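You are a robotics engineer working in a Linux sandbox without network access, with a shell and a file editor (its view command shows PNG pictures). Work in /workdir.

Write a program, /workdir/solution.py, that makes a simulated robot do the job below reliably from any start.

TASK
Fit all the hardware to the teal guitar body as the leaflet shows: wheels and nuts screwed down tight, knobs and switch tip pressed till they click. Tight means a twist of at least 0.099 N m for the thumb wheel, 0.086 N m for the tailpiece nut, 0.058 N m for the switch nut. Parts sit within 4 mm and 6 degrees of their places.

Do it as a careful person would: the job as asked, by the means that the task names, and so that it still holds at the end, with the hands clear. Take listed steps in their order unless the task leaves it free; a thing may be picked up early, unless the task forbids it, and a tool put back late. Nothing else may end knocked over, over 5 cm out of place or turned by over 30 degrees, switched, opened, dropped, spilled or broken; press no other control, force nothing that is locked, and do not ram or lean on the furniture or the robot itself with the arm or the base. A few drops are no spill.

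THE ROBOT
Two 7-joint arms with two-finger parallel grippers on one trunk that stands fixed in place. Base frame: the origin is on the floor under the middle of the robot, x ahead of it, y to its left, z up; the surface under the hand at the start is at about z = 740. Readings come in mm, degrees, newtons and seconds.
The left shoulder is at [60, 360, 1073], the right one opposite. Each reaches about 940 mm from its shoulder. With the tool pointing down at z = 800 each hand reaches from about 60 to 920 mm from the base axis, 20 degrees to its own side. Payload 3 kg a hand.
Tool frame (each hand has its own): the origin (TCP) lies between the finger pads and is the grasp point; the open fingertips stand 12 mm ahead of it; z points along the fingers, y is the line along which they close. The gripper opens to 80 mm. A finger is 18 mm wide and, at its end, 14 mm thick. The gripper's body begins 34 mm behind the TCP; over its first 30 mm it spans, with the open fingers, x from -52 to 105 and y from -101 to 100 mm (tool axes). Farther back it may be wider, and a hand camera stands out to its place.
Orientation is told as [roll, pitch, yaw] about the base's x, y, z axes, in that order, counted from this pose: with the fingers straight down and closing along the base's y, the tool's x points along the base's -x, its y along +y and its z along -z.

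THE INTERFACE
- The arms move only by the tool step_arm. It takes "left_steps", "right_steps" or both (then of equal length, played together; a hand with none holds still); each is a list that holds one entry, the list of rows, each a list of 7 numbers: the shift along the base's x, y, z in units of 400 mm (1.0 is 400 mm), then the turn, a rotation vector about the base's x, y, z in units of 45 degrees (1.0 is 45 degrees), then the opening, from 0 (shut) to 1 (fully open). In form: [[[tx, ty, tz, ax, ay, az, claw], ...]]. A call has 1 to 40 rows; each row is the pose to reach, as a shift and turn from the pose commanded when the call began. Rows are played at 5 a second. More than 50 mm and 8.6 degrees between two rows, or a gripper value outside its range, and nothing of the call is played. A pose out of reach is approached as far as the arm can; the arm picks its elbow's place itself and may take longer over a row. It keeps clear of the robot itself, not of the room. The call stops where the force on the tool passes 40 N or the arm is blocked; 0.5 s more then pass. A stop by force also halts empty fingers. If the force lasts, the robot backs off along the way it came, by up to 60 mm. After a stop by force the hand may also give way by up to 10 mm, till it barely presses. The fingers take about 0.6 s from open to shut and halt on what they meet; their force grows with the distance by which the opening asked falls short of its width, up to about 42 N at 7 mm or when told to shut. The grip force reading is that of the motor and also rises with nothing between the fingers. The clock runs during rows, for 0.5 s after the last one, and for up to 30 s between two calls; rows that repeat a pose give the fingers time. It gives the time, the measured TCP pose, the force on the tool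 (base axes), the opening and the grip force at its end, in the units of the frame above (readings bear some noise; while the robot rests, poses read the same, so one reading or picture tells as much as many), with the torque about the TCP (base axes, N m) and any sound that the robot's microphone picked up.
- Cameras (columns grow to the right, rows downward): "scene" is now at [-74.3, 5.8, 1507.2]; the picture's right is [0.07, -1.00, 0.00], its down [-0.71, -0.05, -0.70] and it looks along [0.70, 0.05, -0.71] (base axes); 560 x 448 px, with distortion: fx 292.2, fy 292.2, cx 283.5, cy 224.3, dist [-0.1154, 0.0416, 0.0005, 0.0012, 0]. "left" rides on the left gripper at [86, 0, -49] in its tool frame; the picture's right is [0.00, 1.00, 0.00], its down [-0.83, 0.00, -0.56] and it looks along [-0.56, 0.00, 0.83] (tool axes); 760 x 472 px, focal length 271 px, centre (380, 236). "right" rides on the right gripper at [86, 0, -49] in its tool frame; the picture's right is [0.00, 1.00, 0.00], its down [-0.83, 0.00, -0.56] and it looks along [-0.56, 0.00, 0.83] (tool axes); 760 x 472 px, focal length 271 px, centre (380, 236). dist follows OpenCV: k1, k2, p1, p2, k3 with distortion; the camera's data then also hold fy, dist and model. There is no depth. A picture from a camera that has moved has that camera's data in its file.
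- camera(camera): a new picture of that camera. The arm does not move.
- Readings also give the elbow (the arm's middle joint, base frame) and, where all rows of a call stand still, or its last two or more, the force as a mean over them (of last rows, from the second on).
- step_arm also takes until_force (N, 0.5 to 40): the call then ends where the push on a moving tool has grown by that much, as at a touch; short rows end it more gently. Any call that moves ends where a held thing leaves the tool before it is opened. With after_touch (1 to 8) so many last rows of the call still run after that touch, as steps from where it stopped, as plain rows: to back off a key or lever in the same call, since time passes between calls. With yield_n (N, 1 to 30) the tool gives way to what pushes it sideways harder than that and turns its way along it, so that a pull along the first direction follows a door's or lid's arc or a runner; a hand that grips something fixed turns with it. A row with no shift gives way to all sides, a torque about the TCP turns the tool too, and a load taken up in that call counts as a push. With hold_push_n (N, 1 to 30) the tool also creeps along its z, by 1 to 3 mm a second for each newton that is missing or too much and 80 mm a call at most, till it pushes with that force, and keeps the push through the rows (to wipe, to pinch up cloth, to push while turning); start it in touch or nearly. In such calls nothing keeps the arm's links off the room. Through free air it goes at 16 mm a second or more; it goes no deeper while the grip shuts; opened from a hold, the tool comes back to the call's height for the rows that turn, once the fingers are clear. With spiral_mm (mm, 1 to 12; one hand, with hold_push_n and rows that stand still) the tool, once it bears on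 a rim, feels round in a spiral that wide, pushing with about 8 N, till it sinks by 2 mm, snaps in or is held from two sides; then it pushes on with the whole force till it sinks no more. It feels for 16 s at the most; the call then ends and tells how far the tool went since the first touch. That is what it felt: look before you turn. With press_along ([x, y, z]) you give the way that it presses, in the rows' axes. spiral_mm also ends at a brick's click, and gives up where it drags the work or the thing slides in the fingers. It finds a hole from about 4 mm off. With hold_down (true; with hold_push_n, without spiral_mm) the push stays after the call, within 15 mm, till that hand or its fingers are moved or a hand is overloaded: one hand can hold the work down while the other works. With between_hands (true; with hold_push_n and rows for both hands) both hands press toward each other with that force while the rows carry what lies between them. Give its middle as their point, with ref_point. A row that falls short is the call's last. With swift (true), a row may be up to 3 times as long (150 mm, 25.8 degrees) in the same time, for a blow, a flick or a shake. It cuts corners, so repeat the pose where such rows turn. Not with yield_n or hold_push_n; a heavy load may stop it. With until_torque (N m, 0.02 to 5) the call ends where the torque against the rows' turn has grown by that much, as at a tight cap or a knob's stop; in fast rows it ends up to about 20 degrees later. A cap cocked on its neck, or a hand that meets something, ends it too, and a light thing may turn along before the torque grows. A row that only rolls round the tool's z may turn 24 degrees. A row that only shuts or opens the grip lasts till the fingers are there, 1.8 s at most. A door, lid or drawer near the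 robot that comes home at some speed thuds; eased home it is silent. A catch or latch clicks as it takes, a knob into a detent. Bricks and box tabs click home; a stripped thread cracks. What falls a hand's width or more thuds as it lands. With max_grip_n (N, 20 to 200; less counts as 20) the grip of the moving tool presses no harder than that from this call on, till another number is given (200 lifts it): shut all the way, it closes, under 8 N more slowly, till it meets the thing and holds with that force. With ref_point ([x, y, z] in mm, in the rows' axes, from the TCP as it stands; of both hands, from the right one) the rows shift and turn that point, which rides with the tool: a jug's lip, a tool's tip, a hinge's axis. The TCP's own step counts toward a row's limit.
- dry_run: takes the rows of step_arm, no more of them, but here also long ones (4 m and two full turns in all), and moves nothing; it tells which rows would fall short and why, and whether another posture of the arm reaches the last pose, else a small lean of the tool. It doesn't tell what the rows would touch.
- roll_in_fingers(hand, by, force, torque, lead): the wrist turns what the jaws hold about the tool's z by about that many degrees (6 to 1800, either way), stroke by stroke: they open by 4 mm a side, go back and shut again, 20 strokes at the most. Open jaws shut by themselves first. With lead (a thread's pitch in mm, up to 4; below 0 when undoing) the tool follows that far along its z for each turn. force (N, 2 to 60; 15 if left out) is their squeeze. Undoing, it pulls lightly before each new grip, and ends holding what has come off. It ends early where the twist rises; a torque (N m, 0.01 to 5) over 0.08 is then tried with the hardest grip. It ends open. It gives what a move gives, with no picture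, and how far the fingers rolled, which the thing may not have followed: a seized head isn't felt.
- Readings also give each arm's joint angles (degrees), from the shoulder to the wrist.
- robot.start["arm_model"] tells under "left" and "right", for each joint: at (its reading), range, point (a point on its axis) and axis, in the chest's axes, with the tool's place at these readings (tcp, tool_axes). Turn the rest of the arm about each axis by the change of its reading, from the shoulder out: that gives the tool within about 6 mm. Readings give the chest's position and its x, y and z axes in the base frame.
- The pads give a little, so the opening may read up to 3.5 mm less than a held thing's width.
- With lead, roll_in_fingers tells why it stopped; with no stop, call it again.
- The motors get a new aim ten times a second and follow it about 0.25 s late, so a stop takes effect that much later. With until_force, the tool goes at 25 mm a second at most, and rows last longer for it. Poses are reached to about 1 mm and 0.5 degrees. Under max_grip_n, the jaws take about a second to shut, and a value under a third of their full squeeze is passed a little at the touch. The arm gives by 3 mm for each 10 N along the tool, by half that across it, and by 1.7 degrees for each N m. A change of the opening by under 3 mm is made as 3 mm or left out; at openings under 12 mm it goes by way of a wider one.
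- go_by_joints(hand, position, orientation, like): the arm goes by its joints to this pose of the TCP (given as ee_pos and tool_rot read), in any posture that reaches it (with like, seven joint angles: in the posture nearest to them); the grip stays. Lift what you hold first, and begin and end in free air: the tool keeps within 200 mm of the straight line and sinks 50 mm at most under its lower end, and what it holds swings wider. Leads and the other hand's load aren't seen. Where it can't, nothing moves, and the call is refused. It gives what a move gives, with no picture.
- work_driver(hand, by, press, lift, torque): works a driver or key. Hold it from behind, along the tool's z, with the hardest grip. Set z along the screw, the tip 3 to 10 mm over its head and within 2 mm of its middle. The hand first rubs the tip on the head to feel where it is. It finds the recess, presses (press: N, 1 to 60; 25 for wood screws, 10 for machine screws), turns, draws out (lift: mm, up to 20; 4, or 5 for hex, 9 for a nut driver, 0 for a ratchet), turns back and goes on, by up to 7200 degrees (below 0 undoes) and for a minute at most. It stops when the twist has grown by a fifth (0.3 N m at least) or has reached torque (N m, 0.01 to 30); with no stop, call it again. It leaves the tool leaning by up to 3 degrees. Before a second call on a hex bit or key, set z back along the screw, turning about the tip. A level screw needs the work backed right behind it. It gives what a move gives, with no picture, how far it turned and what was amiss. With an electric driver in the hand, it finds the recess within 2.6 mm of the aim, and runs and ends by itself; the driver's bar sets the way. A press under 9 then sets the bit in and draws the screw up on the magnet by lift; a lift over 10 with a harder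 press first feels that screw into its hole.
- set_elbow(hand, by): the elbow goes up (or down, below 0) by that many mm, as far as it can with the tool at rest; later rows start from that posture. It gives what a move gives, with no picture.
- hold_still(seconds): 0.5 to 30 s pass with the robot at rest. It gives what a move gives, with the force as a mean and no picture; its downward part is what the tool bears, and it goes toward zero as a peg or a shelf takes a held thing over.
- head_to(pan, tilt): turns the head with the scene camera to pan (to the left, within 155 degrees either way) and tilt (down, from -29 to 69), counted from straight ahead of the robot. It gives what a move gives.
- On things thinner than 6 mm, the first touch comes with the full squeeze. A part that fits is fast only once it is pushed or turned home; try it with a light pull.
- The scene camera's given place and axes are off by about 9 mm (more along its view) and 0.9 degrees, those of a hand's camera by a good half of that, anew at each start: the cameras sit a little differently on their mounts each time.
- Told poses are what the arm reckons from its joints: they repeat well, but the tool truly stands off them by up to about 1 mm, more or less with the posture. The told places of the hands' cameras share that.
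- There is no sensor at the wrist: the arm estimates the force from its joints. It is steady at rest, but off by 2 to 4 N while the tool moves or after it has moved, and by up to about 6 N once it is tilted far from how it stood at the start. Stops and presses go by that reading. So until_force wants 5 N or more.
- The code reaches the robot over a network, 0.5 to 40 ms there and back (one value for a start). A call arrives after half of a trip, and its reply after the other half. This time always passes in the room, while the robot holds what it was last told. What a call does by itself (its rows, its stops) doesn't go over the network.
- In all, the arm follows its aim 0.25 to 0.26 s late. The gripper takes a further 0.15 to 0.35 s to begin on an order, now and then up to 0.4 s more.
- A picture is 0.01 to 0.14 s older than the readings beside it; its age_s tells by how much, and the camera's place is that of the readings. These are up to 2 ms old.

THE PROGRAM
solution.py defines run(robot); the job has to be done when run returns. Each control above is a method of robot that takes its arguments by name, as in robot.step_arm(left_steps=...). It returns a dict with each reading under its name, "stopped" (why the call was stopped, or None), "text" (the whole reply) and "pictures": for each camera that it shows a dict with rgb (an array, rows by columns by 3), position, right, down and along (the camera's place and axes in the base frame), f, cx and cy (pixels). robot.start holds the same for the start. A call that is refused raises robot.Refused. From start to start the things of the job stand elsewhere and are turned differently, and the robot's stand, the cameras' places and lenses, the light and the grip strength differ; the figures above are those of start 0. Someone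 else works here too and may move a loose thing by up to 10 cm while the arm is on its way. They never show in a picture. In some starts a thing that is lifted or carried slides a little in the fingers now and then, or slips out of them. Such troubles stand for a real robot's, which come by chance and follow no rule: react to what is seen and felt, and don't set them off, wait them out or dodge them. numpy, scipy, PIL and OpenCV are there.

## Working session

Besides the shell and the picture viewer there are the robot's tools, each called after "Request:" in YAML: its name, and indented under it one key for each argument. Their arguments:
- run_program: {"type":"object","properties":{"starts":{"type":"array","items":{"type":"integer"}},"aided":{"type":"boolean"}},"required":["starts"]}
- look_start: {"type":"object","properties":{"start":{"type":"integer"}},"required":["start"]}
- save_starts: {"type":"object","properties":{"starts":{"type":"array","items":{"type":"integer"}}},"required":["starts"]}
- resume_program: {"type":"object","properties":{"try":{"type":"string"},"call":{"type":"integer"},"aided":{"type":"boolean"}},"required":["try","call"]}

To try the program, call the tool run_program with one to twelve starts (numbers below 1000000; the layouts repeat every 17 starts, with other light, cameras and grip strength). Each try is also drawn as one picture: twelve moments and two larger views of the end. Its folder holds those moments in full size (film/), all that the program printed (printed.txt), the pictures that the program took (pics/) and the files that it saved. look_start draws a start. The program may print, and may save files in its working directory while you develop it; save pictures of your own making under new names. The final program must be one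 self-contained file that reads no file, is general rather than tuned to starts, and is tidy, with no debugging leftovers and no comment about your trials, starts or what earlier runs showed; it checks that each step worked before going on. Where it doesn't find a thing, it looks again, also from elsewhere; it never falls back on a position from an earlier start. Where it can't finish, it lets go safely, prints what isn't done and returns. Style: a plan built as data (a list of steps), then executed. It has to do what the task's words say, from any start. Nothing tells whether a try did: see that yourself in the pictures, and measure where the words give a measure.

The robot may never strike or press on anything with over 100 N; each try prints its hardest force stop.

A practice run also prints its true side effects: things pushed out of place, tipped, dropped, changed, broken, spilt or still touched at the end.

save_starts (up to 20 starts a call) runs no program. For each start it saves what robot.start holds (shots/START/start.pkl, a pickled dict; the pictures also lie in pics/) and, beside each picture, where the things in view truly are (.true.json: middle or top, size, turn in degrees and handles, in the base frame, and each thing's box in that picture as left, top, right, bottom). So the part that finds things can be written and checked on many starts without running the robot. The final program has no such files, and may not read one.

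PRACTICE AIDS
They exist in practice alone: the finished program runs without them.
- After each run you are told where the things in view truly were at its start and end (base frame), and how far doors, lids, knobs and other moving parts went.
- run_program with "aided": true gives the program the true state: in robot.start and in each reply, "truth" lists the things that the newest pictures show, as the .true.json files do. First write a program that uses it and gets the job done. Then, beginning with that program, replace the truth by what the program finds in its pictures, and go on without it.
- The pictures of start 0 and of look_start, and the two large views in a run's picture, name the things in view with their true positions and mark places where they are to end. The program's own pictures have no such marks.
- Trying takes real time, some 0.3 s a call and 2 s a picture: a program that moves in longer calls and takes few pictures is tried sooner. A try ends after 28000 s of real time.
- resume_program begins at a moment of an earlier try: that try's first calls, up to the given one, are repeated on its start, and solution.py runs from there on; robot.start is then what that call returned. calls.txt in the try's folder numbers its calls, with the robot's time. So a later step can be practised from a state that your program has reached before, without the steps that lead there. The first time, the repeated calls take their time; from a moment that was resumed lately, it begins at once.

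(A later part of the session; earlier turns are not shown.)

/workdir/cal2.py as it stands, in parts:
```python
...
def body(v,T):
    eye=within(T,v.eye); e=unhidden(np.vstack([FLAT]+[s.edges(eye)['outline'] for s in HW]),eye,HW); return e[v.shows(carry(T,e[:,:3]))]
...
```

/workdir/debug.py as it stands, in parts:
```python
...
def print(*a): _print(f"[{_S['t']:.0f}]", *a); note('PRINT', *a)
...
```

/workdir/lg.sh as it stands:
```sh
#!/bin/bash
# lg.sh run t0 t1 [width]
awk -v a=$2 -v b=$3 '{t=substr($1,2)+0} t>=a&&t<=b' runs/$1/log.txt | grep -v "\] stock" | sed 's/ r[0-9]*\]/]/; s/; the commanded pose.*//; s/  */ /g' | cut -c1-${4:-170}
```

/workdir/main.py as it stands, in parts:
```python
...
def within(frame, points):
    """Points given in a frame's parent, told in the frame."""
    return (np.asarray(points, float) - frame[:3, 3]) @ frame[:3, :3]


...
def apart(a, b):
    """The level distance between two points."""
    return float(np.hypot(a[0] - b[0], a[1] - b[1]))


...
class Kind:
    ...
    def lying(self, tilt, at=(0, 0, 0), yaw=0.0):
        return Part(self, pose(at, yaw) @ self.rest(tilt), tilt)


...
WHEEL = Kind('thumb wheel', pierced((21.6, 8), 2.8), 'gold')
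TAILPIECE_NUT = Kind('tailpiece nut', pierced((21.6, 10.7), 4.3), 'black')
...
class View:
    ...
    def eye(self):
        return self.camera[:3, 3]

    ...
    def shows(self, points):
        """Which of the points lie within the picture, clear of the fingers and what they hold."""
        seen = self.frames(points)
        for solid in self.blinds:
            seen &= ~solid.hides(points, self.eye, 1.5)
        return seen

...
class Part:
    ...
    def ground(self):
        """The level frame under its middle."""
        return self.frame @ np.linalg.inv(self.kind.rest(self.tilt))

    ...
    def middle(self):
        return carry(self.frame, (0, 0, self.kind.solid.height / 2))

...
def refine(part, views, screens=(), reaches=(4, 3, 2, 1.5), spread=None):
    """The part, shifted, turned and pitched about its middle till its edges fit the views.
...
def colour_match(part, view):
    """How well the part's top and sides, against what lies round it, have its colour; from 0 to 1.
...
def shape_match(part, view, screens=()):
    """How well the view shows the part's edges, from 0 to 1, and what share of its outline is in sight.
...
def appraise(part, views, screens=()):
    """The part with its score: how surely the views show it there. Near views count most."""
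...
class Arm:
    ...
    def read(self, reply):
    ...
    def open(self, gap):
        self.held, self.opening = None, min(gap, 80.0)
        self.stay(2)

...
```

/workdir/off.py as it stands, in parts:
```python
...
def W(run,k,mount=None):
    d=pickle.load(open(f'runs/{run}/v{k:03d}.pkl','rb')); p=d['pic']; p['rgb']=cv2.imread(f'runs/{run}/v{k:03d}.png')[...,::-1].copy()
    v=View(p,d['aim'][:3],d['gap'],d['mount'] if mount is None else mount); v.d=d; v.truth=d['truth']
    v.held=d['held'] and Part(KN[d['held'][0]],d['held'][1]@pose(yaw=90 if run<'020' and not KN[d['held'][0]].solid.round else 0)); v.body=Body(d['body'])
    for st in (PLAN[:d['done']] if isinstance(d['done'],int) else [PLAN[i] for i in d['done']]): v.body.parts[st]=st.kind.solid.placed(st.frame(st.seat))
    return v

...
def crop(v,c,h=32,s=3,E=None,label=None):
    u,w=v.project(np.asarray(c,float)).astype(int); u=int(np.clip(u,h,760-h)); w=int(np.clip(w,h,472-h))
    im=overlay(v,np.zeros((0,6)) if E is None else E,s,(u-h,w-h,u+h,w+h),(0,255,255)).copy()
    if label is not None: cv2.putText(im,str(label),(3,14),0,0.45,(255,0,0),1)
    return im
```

View /workdir/v/a.png

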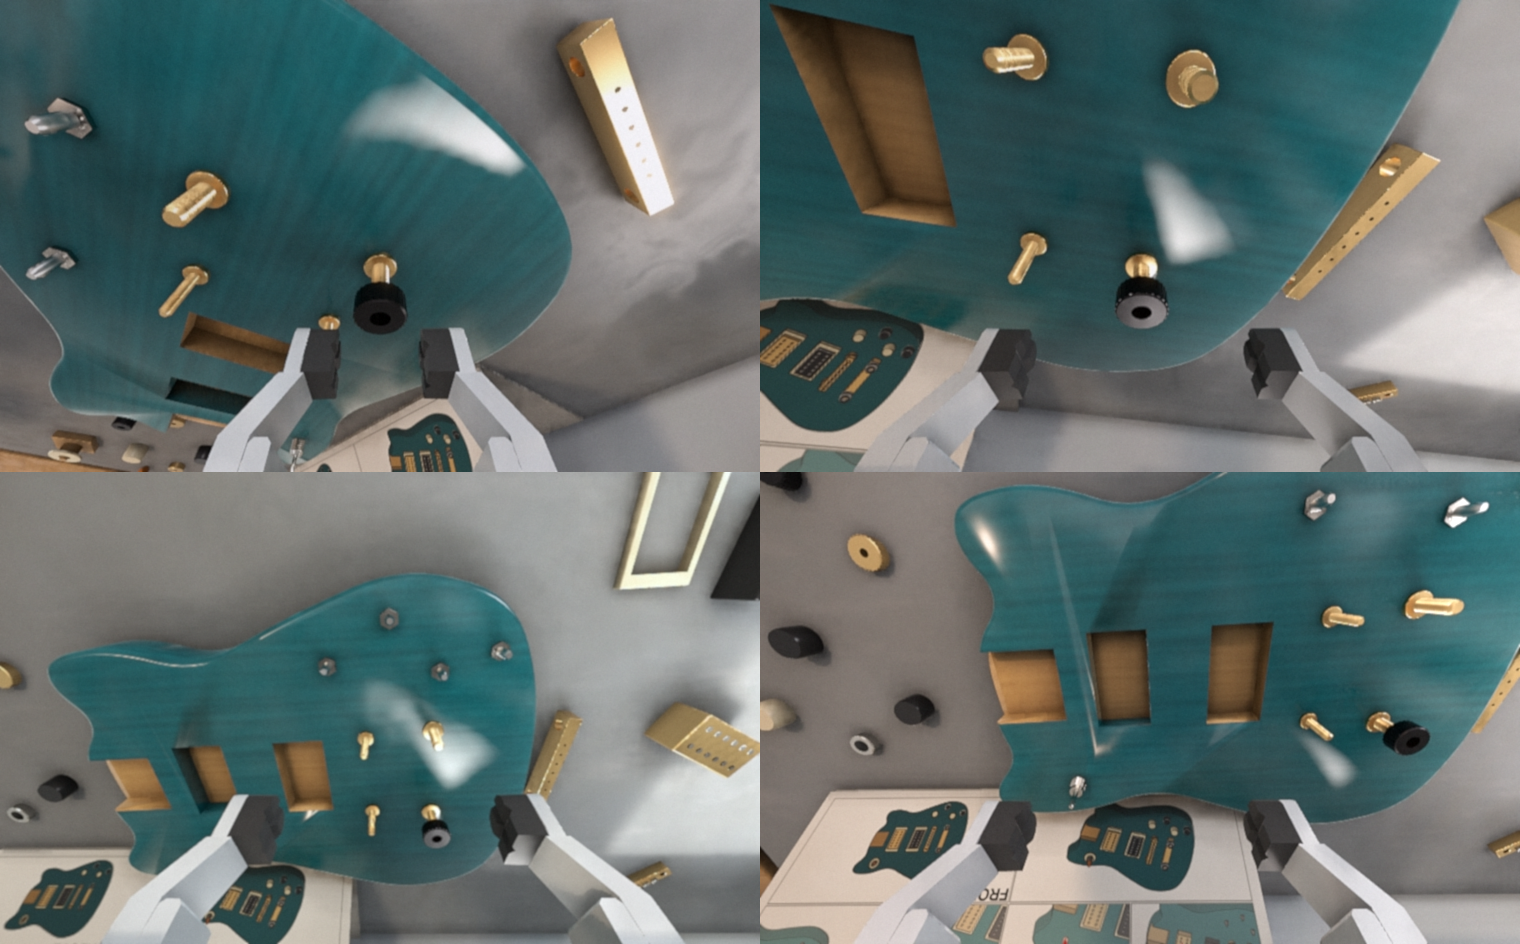

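```bash
cd /workdir
F='] look\|track\|body anew\|in place'; ./lg.sh 022_start8 800 890 150 | grep -v "$F"; echo; ./lg.sh 022_start8 239 495 170 | grep -v "$F"; echo; ./lg.sh 022_start12 400 840 170 | grep -v "$F"
```

```text
[820 #549] way switch ring [ 450.7 -313.1 741.1] 0 right Grip(turn=0, pitch=0, skew=0, along=0, room=7, righting=0) None
[830 #554] inspect switch ring [ 450.9 -312.6 741. ] [ 0.3 0.5 -0.1] 0.79 [('switch ring', 0.79)]
[834 #557] > step_arm stopped in row 1 (right hand): the force on the tool passed its limit at 40 N (the readings are from after the stop)
[834 #557] took switch ring [-0.2 -0.4 -0.3 -0.2 0. ] 35.90
[836 #558] PRINT switch ring: the switch ring has left the fingers; looking again
[876 #590] way switch ring [ 451.1 -313.4 741.2] 0 right Grip(turn=0, pitch=0, skew=0, along=0, room=7, righting=0) None
[884 #595] inspect switch ring [ 451.8 -312.8 741.1] [ 0.7 0.6 -0.1] 0.77 [('switch ring', 0.77)]
[888 #598] > step_arm stopped in row 1 (right hand): the force on the tool passed its limit at 40 N (the readings are from after the stop)
[888 #598] took switch ring [-0.2 -0.4 -0.1 -0.3 -0.2] 34.50
[890 #599] PRINT switch ring: the switch ring has left the fingers; looking again
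[890 #599] PRINT FAILED the switch ring could not be fitted
[890 #599] DONE switch ring
[890 #599] way switch nut [ 446.4 -398.7 744.1] 0 right Grip(turn=0, pitch=0, skew=0, along=0, room=7, righting=0) None

[239 #151] PRINT gold pickup: the gold pickup has left the fingers; looking again
[289 #190] which way gold pickup 90 [0.33, 0.02]
[289 #190] way gold pickup [532.5 -43.5 800.8] 90 right Grip(turn=0, pitch=50, skew=0.0, along=5, room=7, righting=90) [ 443.3 -302.9 763.9 60. -30. ]
[289 #190] PRINT gold pickup: no way is clear for the right hand; looking again
[306 #198] unwind right [-154.4, 63.7, 119.8, 157.2, -53.1, 76.1, 5.7]
[367 #237] which way gold pickup 90 [0.34, 0.01]
[367 #237] way gold pickup [532.8 -43.4 800.7] 90 right Grip(turn=90, pitch=0, skew=0, along=0, room=7, righting=0) [ 444.7 -300.5 762.7 60. -0. ]
[373 #242] inspect gold pickup [531.8 -42.4 800.6] [-0.9 1. -0.1] 0.76 [('gold pickup', 0.76)]
[378 #244] took gold pickup [-0.6 -0.1 0.7 -0. -0.3] 29.90
[410 #266] which way gold pickup 90 [0.21, 0.02]
[410 #266] way gold pickup [ 445.1 -300.8 758.6] 90 right Grip(turn=0, pitch=50, skew=0.0, along=5, room=7, righting=90) [ 443.3 -302.9 763.9 60. -30. ]
[415 #271] inspect gold pickup [ 444.8 -300.6 758.2] [-0.3 0.2 -0.4] 0.83 [('gold pickup', 0.83)]
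[421 #273] took gold pickup [ 0.3 0.2 -0. -0.5 0.1] 70.20
[456 #295] which way gold pickup 0 [0.44, -1]
[456 #295] way gold pickup [ 444.7 -300.1 755.2] 0 right Grip(turn=270, pitch=0, skew=0, along=0, room=7, righting=0) None
[463 #298] unwind right [-153.7, 64.1, 119.6, 157.0, -53.4, 77.1, 5.8]
[474 #305] inspect gold pickup [ 444.7 -300.1 755.2] [-0. 0. -0.] 0.92 [('gold pickup', 0.92), ('black pickup', 0.0)]
[478 #307] took gold pickup [-0.2 -0.7 -0.6 0.2 -0.1] 37.40
[482 #312] hold 0.80 [-0.4 -0.1 -0.1] [-0.2 0. 0.2] 37.40
[488 #315] lowered True -15.63 [0.3 0.1 0.4 0.1 0.1] 0.00
[495 #321] DONE gold pickup
[495 #321] way pickup ring [710.9 171.3 744.2] 0 left Grip(turn=270, pitch=0, skew=0, along=-15, room=7, righting=0) [493.2 330.5 754.8 60. -0. ]

[401 #252] took gold pickup [0.5 0.4 0.3 0.1 0. ] 37.50
[404 #255] DROPPED gold pickup [523.7 184.2 855.3 -0. 0. ]
[406 #256] PRINT gold pickup: the gold pickup has left the fingers; looking again
[414 #262] unwind right [-153.2, 64.9, 119.2, 157.0, -54.1, 77.6, 6.7]
[474 #298] which way gold pickup 90 [0.25, 0]
[474 #298] way gold pickup [518.8 228.6 758.4] 90 left Grip(turn=270, pitch=0, skew=0, along=0, room=7, righting=0) [460.6 256.1 762.7 -30. -0. ]
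[484 #304] inspect gold pickup [519.4 230.2 758. ] [ 0.6 1.6 -0.4] 0.86 [('gold pickup', 0.75)]
[489 #306] took gold pickup [-0. -0.2 -0. 0.3 0. ] 30.00
[522 #328] which way gold pickup 90 [0.0, 0.21]
[522 #328] way gold pickup [459.5 256.6 758.3] 90 left Grip(turn=0, pitch=50, skew=0.0, along=5, room=7, righting=90) [ 462. 258.5 763.9 -120. -30. ]
[531 #333] inspect gold pickup [458.9 256.8 758.1] [-0.6 0.2 -0.2] 0.76 [('gold pickup', 0.76)]
[537 #335] took gold pickup [ 0. 0.3 0.2 -0.1 -0.1] 70.00
[550 #339] > step_arm stopped in row 20 (left hand): the force on the tool changed by as much as was asked
[574 #353] which way gold pickup 0 [0.45, -1]
[574 #353] way gold pickup [460.7 254.9 754.7] 0 left Grip(turn=270, pitch=0, skew=0, along=0, room=7, righting=0) None
[579 #358] inspect gold pickup [461.1 254.4 754.6] [ 0.4 -0.5 -0.1] 0.92 [('gold pickup', 0.92), ('black pickup', 0.0)]
[584 #360] took gold pickup [-0.2 0. 0.3 0.3 0. ] 37.50
[589 #365] hold 0.77 [-0.1 0. -0.4] [ 0. -0. 0.1] 37.50
[594 #368] lowered True -15.74 [ 0.1 0.3 0.3 -0.1 -0.1] 2.10
[600 #374] DONE gold pickup
[600 #374] way pickup ring [600.8 294.8 744. ] 0 left Grip(turn=270, pitch=0, skew=0, along=0, room=7, righting=0) None
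[607 #379] inspect pickup ring [600.8 294.8 744.2] [ 0. -0. 0.1] 0.94 [('pickup ring', 0.94), ('black pickup', 0.0), ('gold pickup', 0.0)]
[612 #381] took pickup ring [ 0.4 -0.1 -0.3 0.2 -0.2] 48.80
[616 #384] DROPPED pickup ring [580. 22.6 837.8 -24.5 0.2]
[618 #385] PRINT pickup ring: the pickup ring has left the fingers; looking again
[662 #415] unwind right [-154.2, 63.9, 119.6, 157.3, -53.6, 76.1, 5.8]
[675 #421] way pickup ring [591.8 168. 785.8] 0 left Grip(turn=270, pitch=0, skew=0, along=0, room=7, righting=0) None
[687 #428] inspect pickup ring [591.6 167.6 786.3] [-0.3 -0.4 0.5] 0.92 [('pickup ring', 0.92)]
[692 #430] took pickup ring [-0.2 -0.4 0.2 -0.1 0.1] 48.80
[696 #435] hold 0.87 [ 0.4 0.1 -0.1] [-0.4 0. -0.2] 48.80
[701 #438] > step_arm stopped in row 8 (left hand): the force on the tool changed by as much as was asked
[701 #438] lowered False 7.42 [ 0.5 -0.3 7.4 0. 0.4] 2.20
[703 #443] hold 0.87 [-0. 0.1 0. ] [-0.2 0. -0.2] 48.80
[708 #446] > step_arm stopped in row 9 (left hand): the force on the tool changed by as much as was asked
[708 #446] lowered False 7.27 [ 0.5 -0.3 7.3 -0.1 0.3] 2.00
[710 #451] hold 0.73 [-0.2 0. -0.3] [-0.2 0. -0. ] 48.80
[715 #454] > step_arm stopped in row 9 (left hand): the force on the tool changed by as much as was asked
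[715 #454] lowered False 6.52 [ 0.2 -0.6 6.5 -0.2 0.1] 1.30
[716 #455] PRINT pickup ring: the pickup ring does not go in; looking again
[723 #458] > step_arm stopped in row 18 (left hand): the force on the tool changed by as much as was asked
[778 #498] way pickup ring [717.3 393.7 744.1] 0 left Grip(turn=270, pitch=0, skew=0, along=0, room=7, righting=0) None
[791 #505] inspect pickup ring [717.2 393.7 744.3] [-0.1 0. 0.1] 0.97 [('pickup ring', 0.95), ('black pickup', 0.0), ('gold pickup', 0.39)]
[796 #507] took pickup ring [-0.1 -0.1 -0.3 -0.2 -0.1] 48.80
[802 #512] hold 0.86 [-0.4 0.1 0.1] [-0.3 -0. -0.2] 48.80
[807 #515] > step_arm stopped in row 9 (left hand): the force on the tool changed by as much as was asked
[807 #515] lowered False 7.40 [ 0.4 -0.5 7.4 -0.1 0.4] 2.20
[809 #520] hold 0.78 [-0. 0.1 -0.1] [-0.1 0. -0.1] 48.80
[814 #523] > step_arm stopped in row 8 (left hand): the force on the tool changed by as much as was asked
[814 #523] lowered False 7.35 [ 0.5 -0.4 7.4 0.3 0.4] 1.60
[817 #528] hold 0.76 [-0. 0. -0.] [-0.1 0. -0.1] 48.80
[821 #531] > step_arm stopped in row 8 (left hand): the force on the tool changed by as much as was asked
[821 #531] lowered False 7.39 [ 0.2 -0. 7.4 0. 0.5] 1.50
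[822 #532] PRINT pickup ring: the pickup ring does not go in; looking again
[822 #532] PRINT FAILED the pickup ring could not be fitted
[838 #545] DONE pickup ring
[838 #545] way switch ring [ 578.8 -373.5 759.3] 0 right Grip(turn=0, pitch=0, skew=0, along=0, room=7, righting=0) None
```

```bash
cd /workdir && F='] look\|track\|body anew\|in place'; ./lg.sh 022_start11 636 727 150 | grep -v "$F"; echo; ./lg.sh 022_start12 862 1030 150 | grep -v "$F"; echo;  ./lg.sh 022_start12 1216 1510 150 | grep -v "$F"; echo; ./lg.sh 022_start12 395 430 150 | grep "look\|unwind";  ./lg.sh 022_start12 655 690 150 | grep "look\|unwind"
```

```text
[636 #381] > step_arm heard: thud
[636 #381] DROPPED switch ring [ 722.9 -106.8 832.5 77.6 0.2]
[637 #382] PRINT switch ring: the switch ring has left the fingers; looking again
[666 #395] unwind right [-154.0, 62.6, 119.6, 156.9, -52.6, 75.7, 5.2]
[697 #417] way switch ring [ 695.2 -154. 741. ] 0 right Grip(turn=30, pitch=0, skew=0, along=0, room=7, righting=0) None
[708 #422] inspect switch ring [ 695.9 -153.8 740.9] [ 0.7 0.2 -0.1] 0.76 [('switch ring', 0.76)]
[713 #425] took switch ring [-0.2 0.4 -0.6 0.1 0. ] 33.90
[718 #430] hold 0.74 [-0.1 0.1 -0.4] [0. 0.4 0. ] 33.90
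[723 #433] lowered True 1.05 [-0.4 -0.4 -0. 0. 0.2] 1.60
[727 #439] DONE switch ring
[727 #439] way cream knob [ 727.9 -153.9 748.1] 0 right Grip(turn=15, pitch=0, skew=0, along=0, room=7, righting=0) None

[862 #557] > step_arm heard: thud
[862 #557] DROPPED switch ring [ 631.8 -202.1 833.6 70.6 0.1]
[863 #558] PRINT switch ring: the switch ring has left the fingers; looking again
[913 #591] way switch ring [ 619.5 -247. 741.1] 0 right Grip(turn=0, pitch=0, skew=0, along=0, room=7, righting=0) None
[922 #596] inspect switch ring [ 620. -246.8 741. ] [ 0.5 0.2 -0.1] 0.75 [('switch ring', 0.75)]
[927 #599] took switch ring [-0. -0.5 -0.9 0.1 -0.3] 34.80
[933 #604] hold 0.78 [ 0.5 -0.2 0. ] [-0. 0.8 0. ] 34.50
[938 #607] lowered True 1.26 [-0.1 0.7 0.4 -0.1 0.2] 2.20
[942 #613] DONE switch ring
[942 #613] way switch nut [ 648.7 -291.4 744. ] 0 right Grip(turn=0, pitch=0, skew=0, along=0, room=7, righting=0) None
[949 #618] inspect switch nut [ 648.9 -290.8 744. ] [0.3 0.5 0. ] 0.69 [('switch nut', 0.69), ('thumb wheel', 0.15), ('tailpiece nut', 0.31), ('cream 
[954 #620] took switch nut [-0. 0.1 0.6 -0.2 0.1] 19.80
[958 #623] DROPPED switch nut [ 653.9 -165.1 838.4 78.7 0. ]
[960 #624] PRINT switch nut: the switch nut has left the fingers; looking again
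[1010 #656] way switch nut [ 638.9 -265.4 744. ] 0 right Grip(turn=15, pitch=0, skew=0, along=0, room=7, righting=0) None
[1019 #661] inspect switch nut [ 639.4 -265.4 744. ] [ 0.5 -0. -0. ] 0.67 [('switch nut', 0.67), ('thumb wheel', 0.16), ('tailpiece nut', 0.35), ('cre
[1023 #663] took switch nut [ 0.1 -0. 0.3 0.1 -0.3] 19.80
[1027 #666] > step_arm stopped in row 5 (right hand): the held thing left the tool
[1027 #666] PRINT switch nut: the switch nut has left the fingers; looking again

[1216 #774] DONE switch nut
[1219 #778] which way switch tip 90 [0.8, -1]
[1219 #778] way switch tip [ 684.2 -413.2 746. ] 90 right Grip(turn=270, pitch=0, skew=0, along=0, room=7, righting=0) [ 628.6 -247.9 753.3 150. -0. ]
[1225 #783] inspect switch tip [ 684.4 -413.2 746. ] [ 0.2 -0. 0. ] 0.78 [('switch tip', 0.77)]
[1230 #785] took switch tip [0.2 0.2 0.1 0.1 0.2] 17.50
[1263 #807] which way switch tip 90 [0.39, 0.31]
[1263 #807] way switch tip [ 630.3 -248.9 746.1] 90 right Grip(turn=0, pitch=50, skew=0.0, along=0.0, room=7.0, righting=0) None
[1272 #812] inspect switch tip [ 630.2 -248.9 746. ] [-0.1 -0. -0. ] 0.79 [('switch tip', 0.79)]
[1277 #814] took switch tip [ 0.1 -0. -0. 0.6 0. ] 11.00
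[1283 #817] DROPPED switch tip [ 619.6 -240.3 836.4 -19.6 27.6]
[1284 #818] PRINT switch tip: the switch tip has left the fingers; looking again
[1342 #855] which way switch tip 90 [0.85, -1]
[1342 #855] way switch tip [ 703. -376.7 746. ] 90 right Grip(turn=90, pitch=0, skew=0, along=0, room=7, righting=0) [ 684.6 -247.9 753.3 -30. -0. ]
[1349 #860] inspect switch tip [ 702.2 -375.3 746. ] [-0.8 1.5 -0. ] 0.80 [('switch tip', 0.8)]
[1353 #862] took switch tip [-0.2 0.4 0.1 0.4 0.1] 17.50
[1375 #880] which way switch tip 90 [0.72, -1]
[1375 #880] way switch tip [ 684.7 -247.2 746. ] 90 right Grip(turn=0, pitch=50, skew=0.0, along=0.0, room=7.0, righting=0) None
[1381 #885] inspect switch tip [ 684.5 -247.4 746. ] [-0.2 -0.2 -0. ] 0.78 [('switch tip', 0.78)]
[1386 #887] took switch tip [ 0.4 0.7 -0.1 -0.5 0.1] 11.00
[1392 #890] > step_arm stopped in row 13 (right hand): the held thing left the tool
[1392 #890] PRINT switch tip: the switch tip has left the fingers; looking again
[1459 #931] which way switch tip 90 [0.3, 0.32]
[1459 #931] way switch tip [ 586.3 -206. 746. ] 90 right Grip(turn=90, pitch=0, skew=0, along=0, room=7, righting=0) [ 628.6 -247.9 753.3 30. -0. ]
[1465 #936] inspect switch tip [ 586.3 -206. 746. ] [-0. -0. 0.] 0.85 [('switch tip', np.float64(0.68))]
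[1470 #938] took switch tip [ 0. 0.2 0.1 -0. 0.1] 17.50
[1490 #956] which way switch tip 90 [0.72, -1]
[1490 #956] way switch tip [ 628.5 -248.9 746. ] 90 right Grip(turn=0, pitch=50, skew=0.0, along=0.0, room=7.0, righting=0) None
[1496 #961] inspect switch tip [ 628.7 -249.3 746. ] [ 0.2 -0.4 -0. ] 0.78 [('switch tip', 0.78)]
[1501 #963] took switch tip [-0.1 0.1 -0. 0.3 0.1] 11.00
[1506 #966] > step_arm stopped in row 12 (right hand): the held thing left the tool
[1506 #966] PRINT switch tip: the switch tip has left the fingers; looking again
[1506 #966] PRINT FAILED the switch tip could not be fitted
[1506 #967] DONE switch tip
[1510 #969] PRINT Not done: thumb wheel, bridge, tailpiece nut, tailpiece nut, black pickup, pickup ring, pickup ring, switch tip, cream knob, cream k
[1510 #969] real 4463.40

[396 #250] look 34 left [475.1 449. 812.6 2.1 0. ] [-13 12 1 151 0 17 -10]
[406 #256] PRINT gold pickup: the gold pickup has left the fingers; looking again
[409 #260] look 35 left [594.4 72.5 899.4 -0. 10.2] [ 14 27 15 106 -2 56 29]
[414 #262] unwind right [-153.2, 64.9, 119.2, 157.0, -54.1, 77.6, 6.7]
[425 #268] look 36 right [587.5 -68.3 898.4 0.2 9.9] [ 19 26 10 108 0 55 28]
[658 #413] look 62 left [545.6 72.4 916. 0.3 10.3] [-13 26 45 116 -15 55 40]
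[662 #415] unwind right [-154.2, 63.9, 119.6, 157.3, -53.6, 76.1, 5.8]
[675 #421] look 63 right [616.1 -28.4 888.5 0.2 25.1] [20 43 10 80 5 80 27]
[687 #428] look 64 left [592.6 168.5 838.2 -43.4 -0.3] [-13 28 32 123 -26 35 -6]
```

```bash
cd /workdir && for r in runs/01[6-9]_* runs/02[0-2]_*; do [ -f $r/log.txt ] || continue; echo "$(basename $r) took=$(grep -c '] took' $r/log.txt) unw=$(grep -c 'unwind' $r/log.txt) slips: $(grep -A1 'held thing left' $r/log.txt | grep -v '^--' | sed 's/.*stopped in \(row [0-9]*\).*/\1/; s/.*PRINT \([a-z ]*\):.*/\1;/' | cut -c1-30 | tr '\n' ' ')"; done | awk '{printf "%s | ", $0} NR%2==0{print ""}'; sed -n '886,891p;962,967p' runs/022_start12/calls.txt; grep "look 1[0-9][0-9] " runs/022_start12/log.txt | sed 's/  */ /g' | awk '{t=substr($1,2)+0} (t>1378&&t<1390)||(t>1494&&t<1503)'
```

```text
016_start2 took=7 unw=0 slips:  | 016_start3 took=7 unw=0 slips:  | 
016_start4 took=9 unw=0 slips: row 4 tailpiece;  | 016_start6 took=7 unw=0 slips:  | 
017_start2 took=2 unw=0 slips:  | 017_start3 took=4 unw=0 slips:  | 
017_start4 took=4 unw=0 slips:  | 017_start6 took=4 unw=0 slips:  | 
018_start11 took=2 unw=0 slips:  | 018_start2 took=1 unw=0 slips:  | 
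018_start3 took=2 unw=0 slips:  | 018_start4 took=2 unw=0 slips:  | 
018_start6 took=2 unw=0 slips:  | 018_start7 took=1 unw=0 slips:  | 
018_start8 took=2 unw=0 slips:  | 018_start9 took=2 unw=0 slips:  | 
019_start0 took=22 unw=0 slips:  | 019_start1 took=21 unw=0 slips:  | 
019_start10 took=20 unw=0 slips: row 6 gold pickup; row 8 black knob;  | 019_start11 took=17 unw=0 slips: row 5 [1035 #655 r3372] stroke 20 28  | 
019_start12 took=7 unw=0 slips:  | 019_start13 took=4 unw=0 slips: row 9 thumb wheel;  | 
019_start14 took=18 unw=0 slips:  | 019_start15 took=21 unw=0 slips:  | 
019_start16 took=20 unw=0 slips: row 6 [842 #476 r3160] stroke 20 288  | 019_start2 took=21 unw=0 slips:  | 
019_start5 took=19 unw=0 slips: row 4 tailpiece nut;  | 019_start8 took=20 unw=0 slips:  | 
020_start1 took=2 unw=0 slips:  | 020_start10 took=5 unw=0 slips: row 3 tailpiece; row 10 tailpiece nut;  | 
020_start11 took=2 unw=0 slips:  | 020_start16 took=4 unw=0 slips:  | 
020_start2 took=4 unw=0 slips:  | 020_start3 took=1 unw=0 slips:  | 
020_start4 took=12 unw=0 slips:  | 020_start5 took=0 unw=0 slips:  | 
020_start6 took=3 unw=0 slips:  | 020_start7 took=5 unw=0 slips:  | 
020_start8 took=4 unw=0 slips:  | 020_start9 took=2 unw=0 slips:  | 
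021_start9 took=2 unw=0 slips:  | 022_start0 took=8 unw=0 slips:  | 
022_start1 took=7 unw=1 slips:  | 022_start11 took=12 unw=1 slips:  | 
022_start12 took=22 unw=3 slips: row 5 switch nut; row 13 switch tip; row 12 switch tip;  | 022_start2 took=5 unw=0 slips:  | 
022_start3 took=11 unw=2 slips: row 5 black knob;  | 022_start4 took=12 unw=5 slips:  | 
022_start5 took=13 unw=2 slips:  | 022_start6 took=5 unw=3 slips:  | 
022_start7 took=11 unw=0 slips:  | 022_start8 took=21 unw=5 slips:  | 
022_start9 took=12 unw=5 slips: row 9 tailpiece;  | 886 1384.8 s step_arm
887 1386.3 s step_arm
888 1388.6 s step_arm
889 1388.8 s dry_run
890 1392.0 s step_arm
891 1392.7 s step_arm
962 1499.4 s step_arm
963 1500.7 s step_arm
964 1503.0 s step_arm
965 1503.2 s dry_run
966 1505.8 s step_arm
967 1506.5 s step_arm
[1381 #885 r4138] look 133 right [ 659.4 -292.5 797.1 -120. 50.1] [-31 40 34 118 79 25 39]
[1496 #961 r4428] look 147 right [ 650.8 -294. 797.5 -64.2 49.8] [-29 51 28 94 21 68 46]
```

```bash
cd /workdir && F='] look\|track\|body anew\|in place\|unwind'; ./lg.sh 022_start6 330 900 170 | grep -v "$F" | head -32; grep "] stock" runs/022_start6/log.txt | awk '{t=substr($1,2)+0} t>480&&t<620' | grep -o "^\[[0-9]*\|('tailpiece nut'[^)]*)" | tr '\n' ' '; echo; echo;  ./lg.sh 022_start0 413 610 170 | grep -v "$F";  grep "] stock" runs/022_start0/log.txt | awk '{t=substr($1,2)+0} t>60&&t<600' | grep -o "^\[[0-9]*\|('thumb wheel'[^)]*)" | tr '\n' ' ' | sed "s/'thumb wheel', //g"
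```

```text
[339 #192] way tailpiece nut [332.1 238.9 750.8] 90 right Grip(turn=0, pitch=50, skew=0.0, along=5, room=7, righting=90) [329.1 231.4 755.9 30. -30. ]
[364 #200] inspect tailpiece nut [331.6 238.9 750.7] [-0.5 0.1 -0. ] 0.72 [('tailpiece nut', 0.72)]
[369 #202] took tailpiece nut [ 0.2 -0.2 0.1 -0.1 -0.1] 21.10
[403 #221] FLIPPED tailpiece nut 180
[415 #229] way tailpiece nut [331.7 233.7 745.2] 0 left Grip(turn=330, pitch=10, skew=0, along=0, room=7, righting=0) None
[428 #234] inspect tailpiece nut [331.6 233.7 745.2] [-0.1 -0.1 -0.1] 0.67 [('tailpiece nut', 0.67), ('thumb wheel', 0.0), ('switch nut', 0.0), ('cream knob', 0.0), ('bla
[432 #236] took tailpiece nut [-0.5 -0.6 0.1 -0.3 -0.3] 21.10
[436 #241] hold 0.64 [-2.3 0. 0.6] [ 0. -0.4 -0. ] 21.10
[440 #244] lowered True 23.16 [-0.3 0.4 1. 0.5 0.2] 4.70
[446 #245] > step_arm the left tool went since the first touch: [0.7, -2.2, -10.1] / stopped in row 10 (left hand): it sank and bears again, or is held from two sides
[446 #245] spiral 13.06 [ 0.4 -1.9 -9.1 0.5 0.2] 3.00
[462 #256] stroke 20 288.00 0.08 [-0.3 -0.2 -0.5]
[472 #261] stroke 20 288.00 0.10 [-0.2 -0. -1.1]
[482 #266] stroke 20 288.00 0.12 [-0.1 -0.4 -1. ]
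[488 #269] PRINT tailpiece nut: the fingers did not get hold of the tailpiece nut; looking again
[628 #381] way tailpiece nut [ 462. -225. 771.5] 90 right Grip(turn=90, pitch=0, skew=0, along=0, room=7, righting=0) [556.5 177.3 753.3 150. -0. ]
[640 #386] inspect tailpiece nut [ 460. -224. 771.5] [-2. 1. -0.] 0.17 [('tailpiece nut', 0.17)]
[761 #475] drag [ -4.7 -31.2] right [ 452.5 -134.7 804.6 -1.2 0. ]
[897 #569] way tailpiece nut [ 458.1 -226.8 771.5] 90 right Grip(turn=0, pitch=0, skew=-20, along=0, room=4, righting=0) [ 332.5 -102.7 753.3 180. -0. ]
[502 ('tailpiece nut', 90, 462.0, -225.0, 771.0, 0.37) [532 ('tailpiece nut', 90, 462.0, -225.0, 771.0, 0.37) [539 ('tailpiece nut', 90, 462.0, -225.0, 771.0, 0.37) [550 ('tailpiece nut', 90, 462.0, -225.0, 771.0, 0.37) [558 ('tailpiece nut', 90, 462.0, -225.0, 771.0, 0.37) [567 ('tailpiece nut', 90, 462.0, -225.0, 771.0, 0.37) [581 ('tailpiece nut', 90, 462.0, -225.0, 771.0, 0.37) [589 ('tailpiece nut', 90, 462.0, -225.0, 771.0, 0.37) [598 ('tailpiece nut', 90, 462.0, -225.0, 771.0, 0.37) [608 ('tailpiece nut', 90, 462.0, -225.0, 771.0, 0.37) 

[413 #246] DONE thumb wheel
[500 #320] PRINT thumb wheel: no thumb wheel is in sight; looking again
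[588 #374] way thumb wheel [ 690.2 -118.1 744. ] 0 right Grip(turn=105, pitch=0, skew=0, along=0, room=7, righting=0) None
[600 #379] inspect thumb wheel [ 689.6 -117.5 744.1] [-0.5 0.6 0. ] 0.71 [('thumb wheel', 0.71), ('tailpiece nut', 0.0), ('switch nut', 0.0), ('cream knob', 0.0), ('black
[605 #381] took thumb wheel [-0.4 0.5 0.2 0. 0.2] 21.00
[608 #384] DROPPED thumb wheel [655.7 22.1 837. 119.8 0.3]
[610 #385] PRINT thumb wheel: the thumb wheel has left the fingers; looking again
[61 [94 (0, 820.0, -275.0, 744.0, 0.76) (0, 546.0, -200.0, 744.0, 0.74) [140 (0, 820.0, -275.0, 744.0, 0.76) (0, 546.0, -200.0, 744.0, 0.74) [166 (0, 820.0, -275.0, 744.0, 0.76) (0, 546.0, -200.0, 744.0, 0.74) [237 (0, 546.0, -200.0, 744.0, 0.74) (90, 587.0, 84.0, 776.0, 0.35) [264 (0, 545.0, -200.0, 744.0, 0.72) (90, 688.0, -117.0, 751.0, 0.4) [418 [427 [435 [444 [458 [469 [479 [491 [500 [510 (90, 586.0, 84.0, 776.0, 0.41) [530 (0, 666.0, 250.0, 744.0, 0.58) [553 [569 (90, 686.0, -113.0, 751.0, 0.67) [588 (0, 690.0, -118.0, 744.0, 0.66) 
```

```bash
cd /workdir && ./lg.sh 022_start11 554 600 120 | grep "look\|anew" | head -4;  ./lg.sh 022_start11 742 790 120 | grep "look\|anew" | head -4; ./lg.sh 022_start11 395 560 120 | grep "anew\|track\|stopped\|way" ; python - <<'E'
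from off import *
import re
ks=[int(m[1]) for m in re.finditer(r'look (\d+)',open('runs/022_start11/log.txt').read())]
seen=set()
for k in ks:
    v=W('022_start11',k)
    for t in v.truth or []:
        key=(t['name'],tuple(np.round(np.array(t['centre'])/6)))
        if key not in seen and t['centre'][2]>765 and t['name']!='guitar body': seen.add(key); print(k,t['name'],within(v.body.frame,t['centre']).round(1),t.get('tilt'),t['yaw'])
E
```

```text
[556 #320] PRINT pickup ring: the pickup ring has left the fingers; looking again
[558 #324] look 48 left [702.1 152.2 898.2 0. 10.1] [21 38 -4 87 6 65 14]
[558 #324] body anew [680.6 82.9 781.4] -94.16 0.88
[560 #328] look 49 left [691.8 13.3 898.5 0.1 10.1] [29 48 -2 71 6 71 25]
[744 #450] PRINT cream knob: the cream knob has left the fingers; looking again
[756 #456] look 70 left [702.9 153.1 899.8 -0.1 9.9] [23 38 -7 86 8 65 13]
[756 #456] body anew [680.5 82.9 781.7] -94.18 0.86
[758 #460] look 71 left [692.1 13. 898.1 -0. 9.9] [30 48 -4 71 8 71 24]
[414 #216] body anew [665.5 86.5 781.9] -89.99 0.85
[416 #220] body anew [665.3 86.3 781.7] -90.02 0.86
[429 #224] track [665.3 86.2 781.7] -89.98 0.80
[434 #228] track [665.2 86. 782.2] -90.01 0.77
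[439 #232] track [665.3 86.6 781.8] -90.02 0.81
[459 #249] which way black pickup 90 [0.05, 0.03]
[459 #249] way black pickup [658. 194.4 800.6] 90 left Grip(turn=90, pitch=0, skew=0, along=0, room=7, righting=0) [672.
[468 #258] body anew [665.3 86.6 781.6] -90.00 0.83
[470 #262] body anew [665.6 86.7 781.4] -89.97 0.84
[493 #271] which way black pickup 90 [0.03, 0.08]
[493 #271] way black pickup [658. 193.1 800.6] 90 left Grip(turn=90, pitch=0, skew=0, along=0, room=7, righting=0) [672.
[501 #280] body anew [680.4 82.7 781.6] -94.16 0.85
[505 #284] body anew [680.8 82.8 781.5] -94.18 0.88
[517 #288] which way black pickup 0 [0.86, -1]
[517 #288] way black pickup [687.4 208.5 796.9] 0 left Grip(turn=270, pitch=0, skew=0, along=0, room=7, righting=0) None
[530 #300] track [680.6 82.9 781.7] -94.19 0.90
[540 #309] track [680.4 82.9 781.7] -94.18 0.94
[540 #309] way pickup ring [734.4 350.3 743.6] 0 left Grip(turn=270, pitch=0, skew=0, along=0, room=7, righting=0) None
[558 #324] body anew [680.6 82.9 781.4] -94.16 0.88
[560 #328] body anew [680.6 82.8 781.3] -94.16 0.88
10 leaflet [ 96.3 279.4  90.8] 0 -90.0
12 thumb wheel [457.1 -16.6  45.8] 1 18.0
19 thumb wheel [ 78.9   1.7 -11.9] 180 83.0
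22 thumb wheel [-56.9  36.2  47.2] 1 -147.0
23 thumb wheel [-54.9  36.9  12. ] 0 -147.0
26 black pickup [-110.1   -3.3   27. ] 23 89.0
40 black pickup [-111.2   25.4   30.6] 27 65.0
40 thumb wheel [ 82.7  10.3 -11.4] 180 79.0
40 thumb wheel [-49.2  56.4   7.6] 0 -151.0
41 black pickup [-122.3   22.4   15.6] 0 58.0
45 black pickup [-0.3  0.2 57.5] 1 86.0
46 black pickup [-0.1  0.4 -0.7] 0 86.0
48 pickup ring [-138.7   16.5    6.3] 4 84.0
56 pickup ring [-1.  -0.4 46.4] 0 86.0
57 pickup ring [-0.2  1.9  4.6] 0 86.0
67 switch ring [125.2  86.9  43.6] 0 24.0
68 switch ring [126.5  86.3   0.7] 0 25.0
70 cream knob [140.9  12.3  -3.3] 90 86.0
80 cream knob [-111.8  -87.6   50.1] 0 -11.0
81 cream knob [-109.9  -87.8   11.8] 0 -13.0
82 cream knob [-110.9  -88.1   10.7] 0 -13.0
94 black knob [ -76.9 -125.3   50.9] 0 147.0
95 black knob [ -75.9 -124.6   11.7] 0 147.0
```

```bash
cd /workdir && ./lg.sh 022_start11 455 520 190 | cut -c1-190; grep "] stock" runs/022_start11/log.txt | awk '{t=substr($1,2)+0} t>400&&t<900' | python3 -c "
import sys,re
for l in sys.stdin:
    it=[m for m in re.findall(r\"\('([a-z ]+)', (\d+), ([-\d.]+), ([-\d.]+), ([-\d.]+), ([\d.]+)\)\",l) if float(m[4])>765]
    print(l[:5],' '.join(f'{a}/{b}({float(c):.0f},{float(d):.0f},{float(e):.0f}){f}' for a,b,c,d,e,f in it))
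"
```

```text
[459 #249] look 34 left [673. 283. 838.6 80. 50.2] [ 2 41 -9 99 57 72 40]
[459 #249] which way black pickup 90 [0.05, 0.03]
[459 #249] way black pickup [658. 194.4 800.6] 90 left Grip(turn=90, pitch=0, skew=0, along=0, room=7, righting=0) [672.3 524. 762.7 30. -0. ]
[466 #254] look 35 left [658.8 193.9 845.9 -0.3 0.1] [ 32 32 -17 111 15 39 6]
[466 #254] inspect black pickup [668.4 192.1 800.6] [10.4 -2.3 -0. ] 0.18 [('black pickup', 0.18)]
[468 #258] look 36 left [680.9 156.4 898.9 -0.2 10.1] [ 31 36 -16 93 14 63 9]
[468 #258] body anew [665.3 86.6 781.6] -90.00 0.83
[470 #262] look 37 left [681.8 16.8 897.9 0. 10.1] [ 36 46 -12 75 14 70 21]
[470 #262] body anew [665.6 86.7 781.4] -89.97 0.84
[484 #266] look 38 left [673.7 282.3 839. 80.4 50.1] [ 6 41 -13 99 60 74 40]
[493 #271] look 39 left [642.8 104.6 838.6 -99.7 49.8] [ 36 47 -1 87 -44 77 -42]
[493 #271] which way black pickup 90 [0.03, 0.08]
[493 #271] way black pickup [658. 193.1 800.6] 90 left Grip(turn=90, pitch=0, skew=0, along=0, room=7, righting=0) [672.3 524. 762.7 30. -0. ]
[499 #276] look 40 left [658.6 193.1 847.2 -2.4 0. ] [ 20 30 -5 111 4 38 11]
[499 #276] inspect black pickup [658.1 193.1 800.6] [ 0.1 -0. 0. ] 0.18 [('black pickup', 0.0)]
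[501 #280] look 41 left [684. 154. 897.3 -0.7 9.4] [20 35 -3 93 6 61 13]
[501 #280] body anew [680.4 82.7 781.6] -94.16 0.85
[505 #284] look 42 left [692.3 12.5 898.5 -0.4 10. ] [28 48 0 71 5 71 25]
[505 #284] body anew [680.8 82.8 781.5] -94.18 0.88
[517 #288] look 43 left [ 687.5 208.6 836.6 -119.7 -0.1] [ -1 36 16 105 -14 41 -97]
[517 #288] which way black pickup 0 [0.86, -1]
[517 #288] way black pickup [687.4 208.5 796.9] 0 left Grip(turn=270, pitch=0, skew=0, along=0, room=7, righting=0) None
[416  thumb wheel/0(667,6,770)0.68 black pickup/90(658,194,801)0.46
[443  thumb wheel/0(667,6,770)0.68 black pickup/90(658,194,801)0.46
[470  thumb wheel/0(667,7,769)0.69 black pickup/90(658,193,801)0.54
[505  black pickup/0(687,208,797)0.83 thumb wheel/0(676,3,769)0.74
[560  pickup ring/0(708,219,785)0.84 thumb wheel/0(676,3,769)0.7
[586  pickup ring/0(708,219,785)0.84 thumb wheel/0(676,3,769)0.7
[650  pickup ring/0(708,219,785)0.84 thumb wheel/0(676,3,769)0.7
[697  pickup ring/0(708,219,785)0.84 thumb wheel/0(676,3,769)0.7
[758  pickup ring/0(707,219,786)0.83 thumb wheel/0(676,3,769)0.66 cream knob/90(685,-62,772)0.46
[795  pickup ring/0(707,219,786)0.83 thumb wheel/0(676,3,769)0.66 cream knob/90(685,-62,772)0.46
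[893  pickup ring/0(707,220,785)0.83 thumb wheel/0(676,3,769)0.7 cream knob/90(685,-62,772)0.43 black knob/90(697,11,778)0.43
```

```bash
cd /workdir && cat > t26.py <<'E'
from off import *
import main,re
main.note=lambda *a:None
def ks(run,t0,t1): return [int(m[2]) for m in re.finditer(r'\[(\d+) [^\]]*\] look (\d+)',open(f'runs/{run}/log.txt').read()) if t0<=int(m[1])<=t1]
ims=[]
for run,t0,t1,p in (('022_start6',488,628,TAILPIECE_NUT.lying(90,(605,-106,740),-8)),('022_start0',237,590,WHEEL.lying(0,(690,-118,740),0))):
  row=[]
  for k in ks(run,t0,t1):
    v=W(run,k)
    if not v.shows(p.middle[None])[0] or np.linalg.norm(v.eye-p.middle)>330: continue
    tr=[t for t in v.truth if apart(t['centre'],p.middle)<15]
    best=max((appraise(refine(p.kind.lying(p.tilt,p.ground[:3,3],y),[v],v.body.bulk),[v],v.body.bulk) for y in range(0,180,30)),key=lambda q:q.score)
    print(run,k,v.eye.round(),[(t['centre'],t['tilt']) for t in tr],round(best.score,2),np.round(shape_match(best,v,v.body.bulk),2),round(colour_match(best,v),2))
    row.append(crop(v,p.middle,32,3,None,k))
  ims.append(np.hstack((row+[row[0]*0]*8)[:8]))
cv2.imwrite('v/a.png',np.vstack(ims)[...,::-1])
E
python t26.py | cut -c1-150
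```

```text
022_start6 32 [422.  11. 950.] [([605.0, -106.0, 751.0], 90)] 0.0 [0.75 0.19] 0.0
022_start6 33 [ 411. -130.  968.] [([605.0, -106.0, 751.0], 90)] 0.0 [0.49 0.31] 0.0
022_start6 34 [353.  16. 890.] [([605.0, -106.0, 751.0], 90)] 0.0 [0. 0.] 0.0
022_start6 41 [ 534. -149.  986.] [([605.0, -106.0, 751.0], 90)] 0.3 [0.3 1. ] 1.0
022_start6 42 [ 576. -262.  977.] [([605.0, -106.0, 751.0], 90)] 0.49 [0.49 1.  ] 1.0
022_start6 49 [543. 133. 967.] [([605.0, -106.0, 751.0], 90)] 0.3 [0.32 1.  ] 0.95
022_start6 50 [580.  88. 957.] [([605.0, -106.0, 751.0], 90)] 0.42 [0.42 1.  ] 1.0
022_start6 55 [423.  12. 950.] [([605.0, -106.0, 751.0], 90)] 0.0 [0.75 0.25] 0.0
022_start6 56 [ 410. -130.  968.] [([605.0, -106.0, 751.0], 90)] 0.0 [0.59 0.28] 0.0
022_start0 25 [506.  66. 882.] [([689.0, -118.0, 744.0], 0)] 0.0 [0. 0.] 0.0
022_start0 26 [635.  92. 881.] [([689.0, -118.0, 744.0], 0)] 0.0 [0. 0.] 0.0
022_start0 27 [531.  93. 882.] [([689.0, -118.0, 744.0], 0)] 0.0 [0. 0.] 0.0
022_start0 28 [513.  19. 977.] [([689.0, -118.0, 744.0], 0)] 0.0 [0.52 0.24] 0.0
022_start0 29 [608. -82. 969.] [([689.0, -118.0, 744.0], 0)] 0.0 [0.71 0.79] 0.0
022_start0 30 [ 464. -221.  844.] [([689.0, -118.0, 744.0], 0)] 0.82 [0.82 0.67] 1.0
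022_start0 31 [539. -50. 886.] [([689.0, -118.0, 744.0], 0)] 0.0 [0.05 0.12] 0.0
022_start0 32 [538. -49. 885.] [([689.0, -118.0, 744.0], 0)] 0.0 [0.05 0.18] 0.0
022_start0 33 [538. -49. 885.] [([689.0, -118.0, 744.0], 0)] 0.0 [0.   0.12] 0.0
022_start0 35 [ 565. -113.  969.] [([689.0, -118.0, 744.0], 0)] 0.0 [0.73 1.  ] 0.0
022_start0 36 [666. -75. 979.] [([689.0, -118.0, 744.0], 0)] 0.0 [0.73 0.7 ] 0.0
022_start0 37 [ 677. -181.  969.] [([689.0, -118.0, 744.0], 0)] 0.76 [0.76 1.  ] 1.0
022_start0 38 [ 720. -275.  980.] [([689.0, -118.0, 744.0], 0)] 0.76 [0.76 1.  ] 1.0
022_start0 39 [ 676. -347.  968.] [([689.0, -118.0, 744.0], 0)] 0.71 [0.71 1.  ] 1.0
022_start0 50 [558.   8. 961.] [([689.0, -118.0, 744.0], 0)] 0.0 [0.68 0.18] 0.0
022_start0 52 [556.   7. 958.] [([689.0, -118.0, 744.0], 0)] 0.0 [0.57 0.21] 0.0
022_start0 54 [572.  44. 882.] [([689.0, -118.0, 744.0], 0)] 0.0 [0. 0.] 0.0
022_start0 55 [705.  93. 882.] [([689.0, -118.0, 744.0], 0)] 0.0 [0. 0.] 0.0
022_start0 56 [601.  90. 881.] [([689.0, -118.0, 744.0], 0)] 0.0 [0. 0.] 0.0
022_start0 58 [613.  98. 967.] [([689.0, -118.0, 744.0], 0)] 0.0 [0. 0.] 0.0
022_start0 62 [ 565. -113.  969.] [([689.0, -118.0, 744.0], 0)] 0.0 [0.71 1.  ] 0.0
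022_start0 63 [578. -63. 980.] [([689.0, -118.0, 744.0], 0)] 0.0 [0.69 0.67] 0.0
022_start0 64 [ 667. -164.  968.] [([689.0, -118.0, 744.0], 0)] 0.78 [0.78 1.  ] 1.0
```

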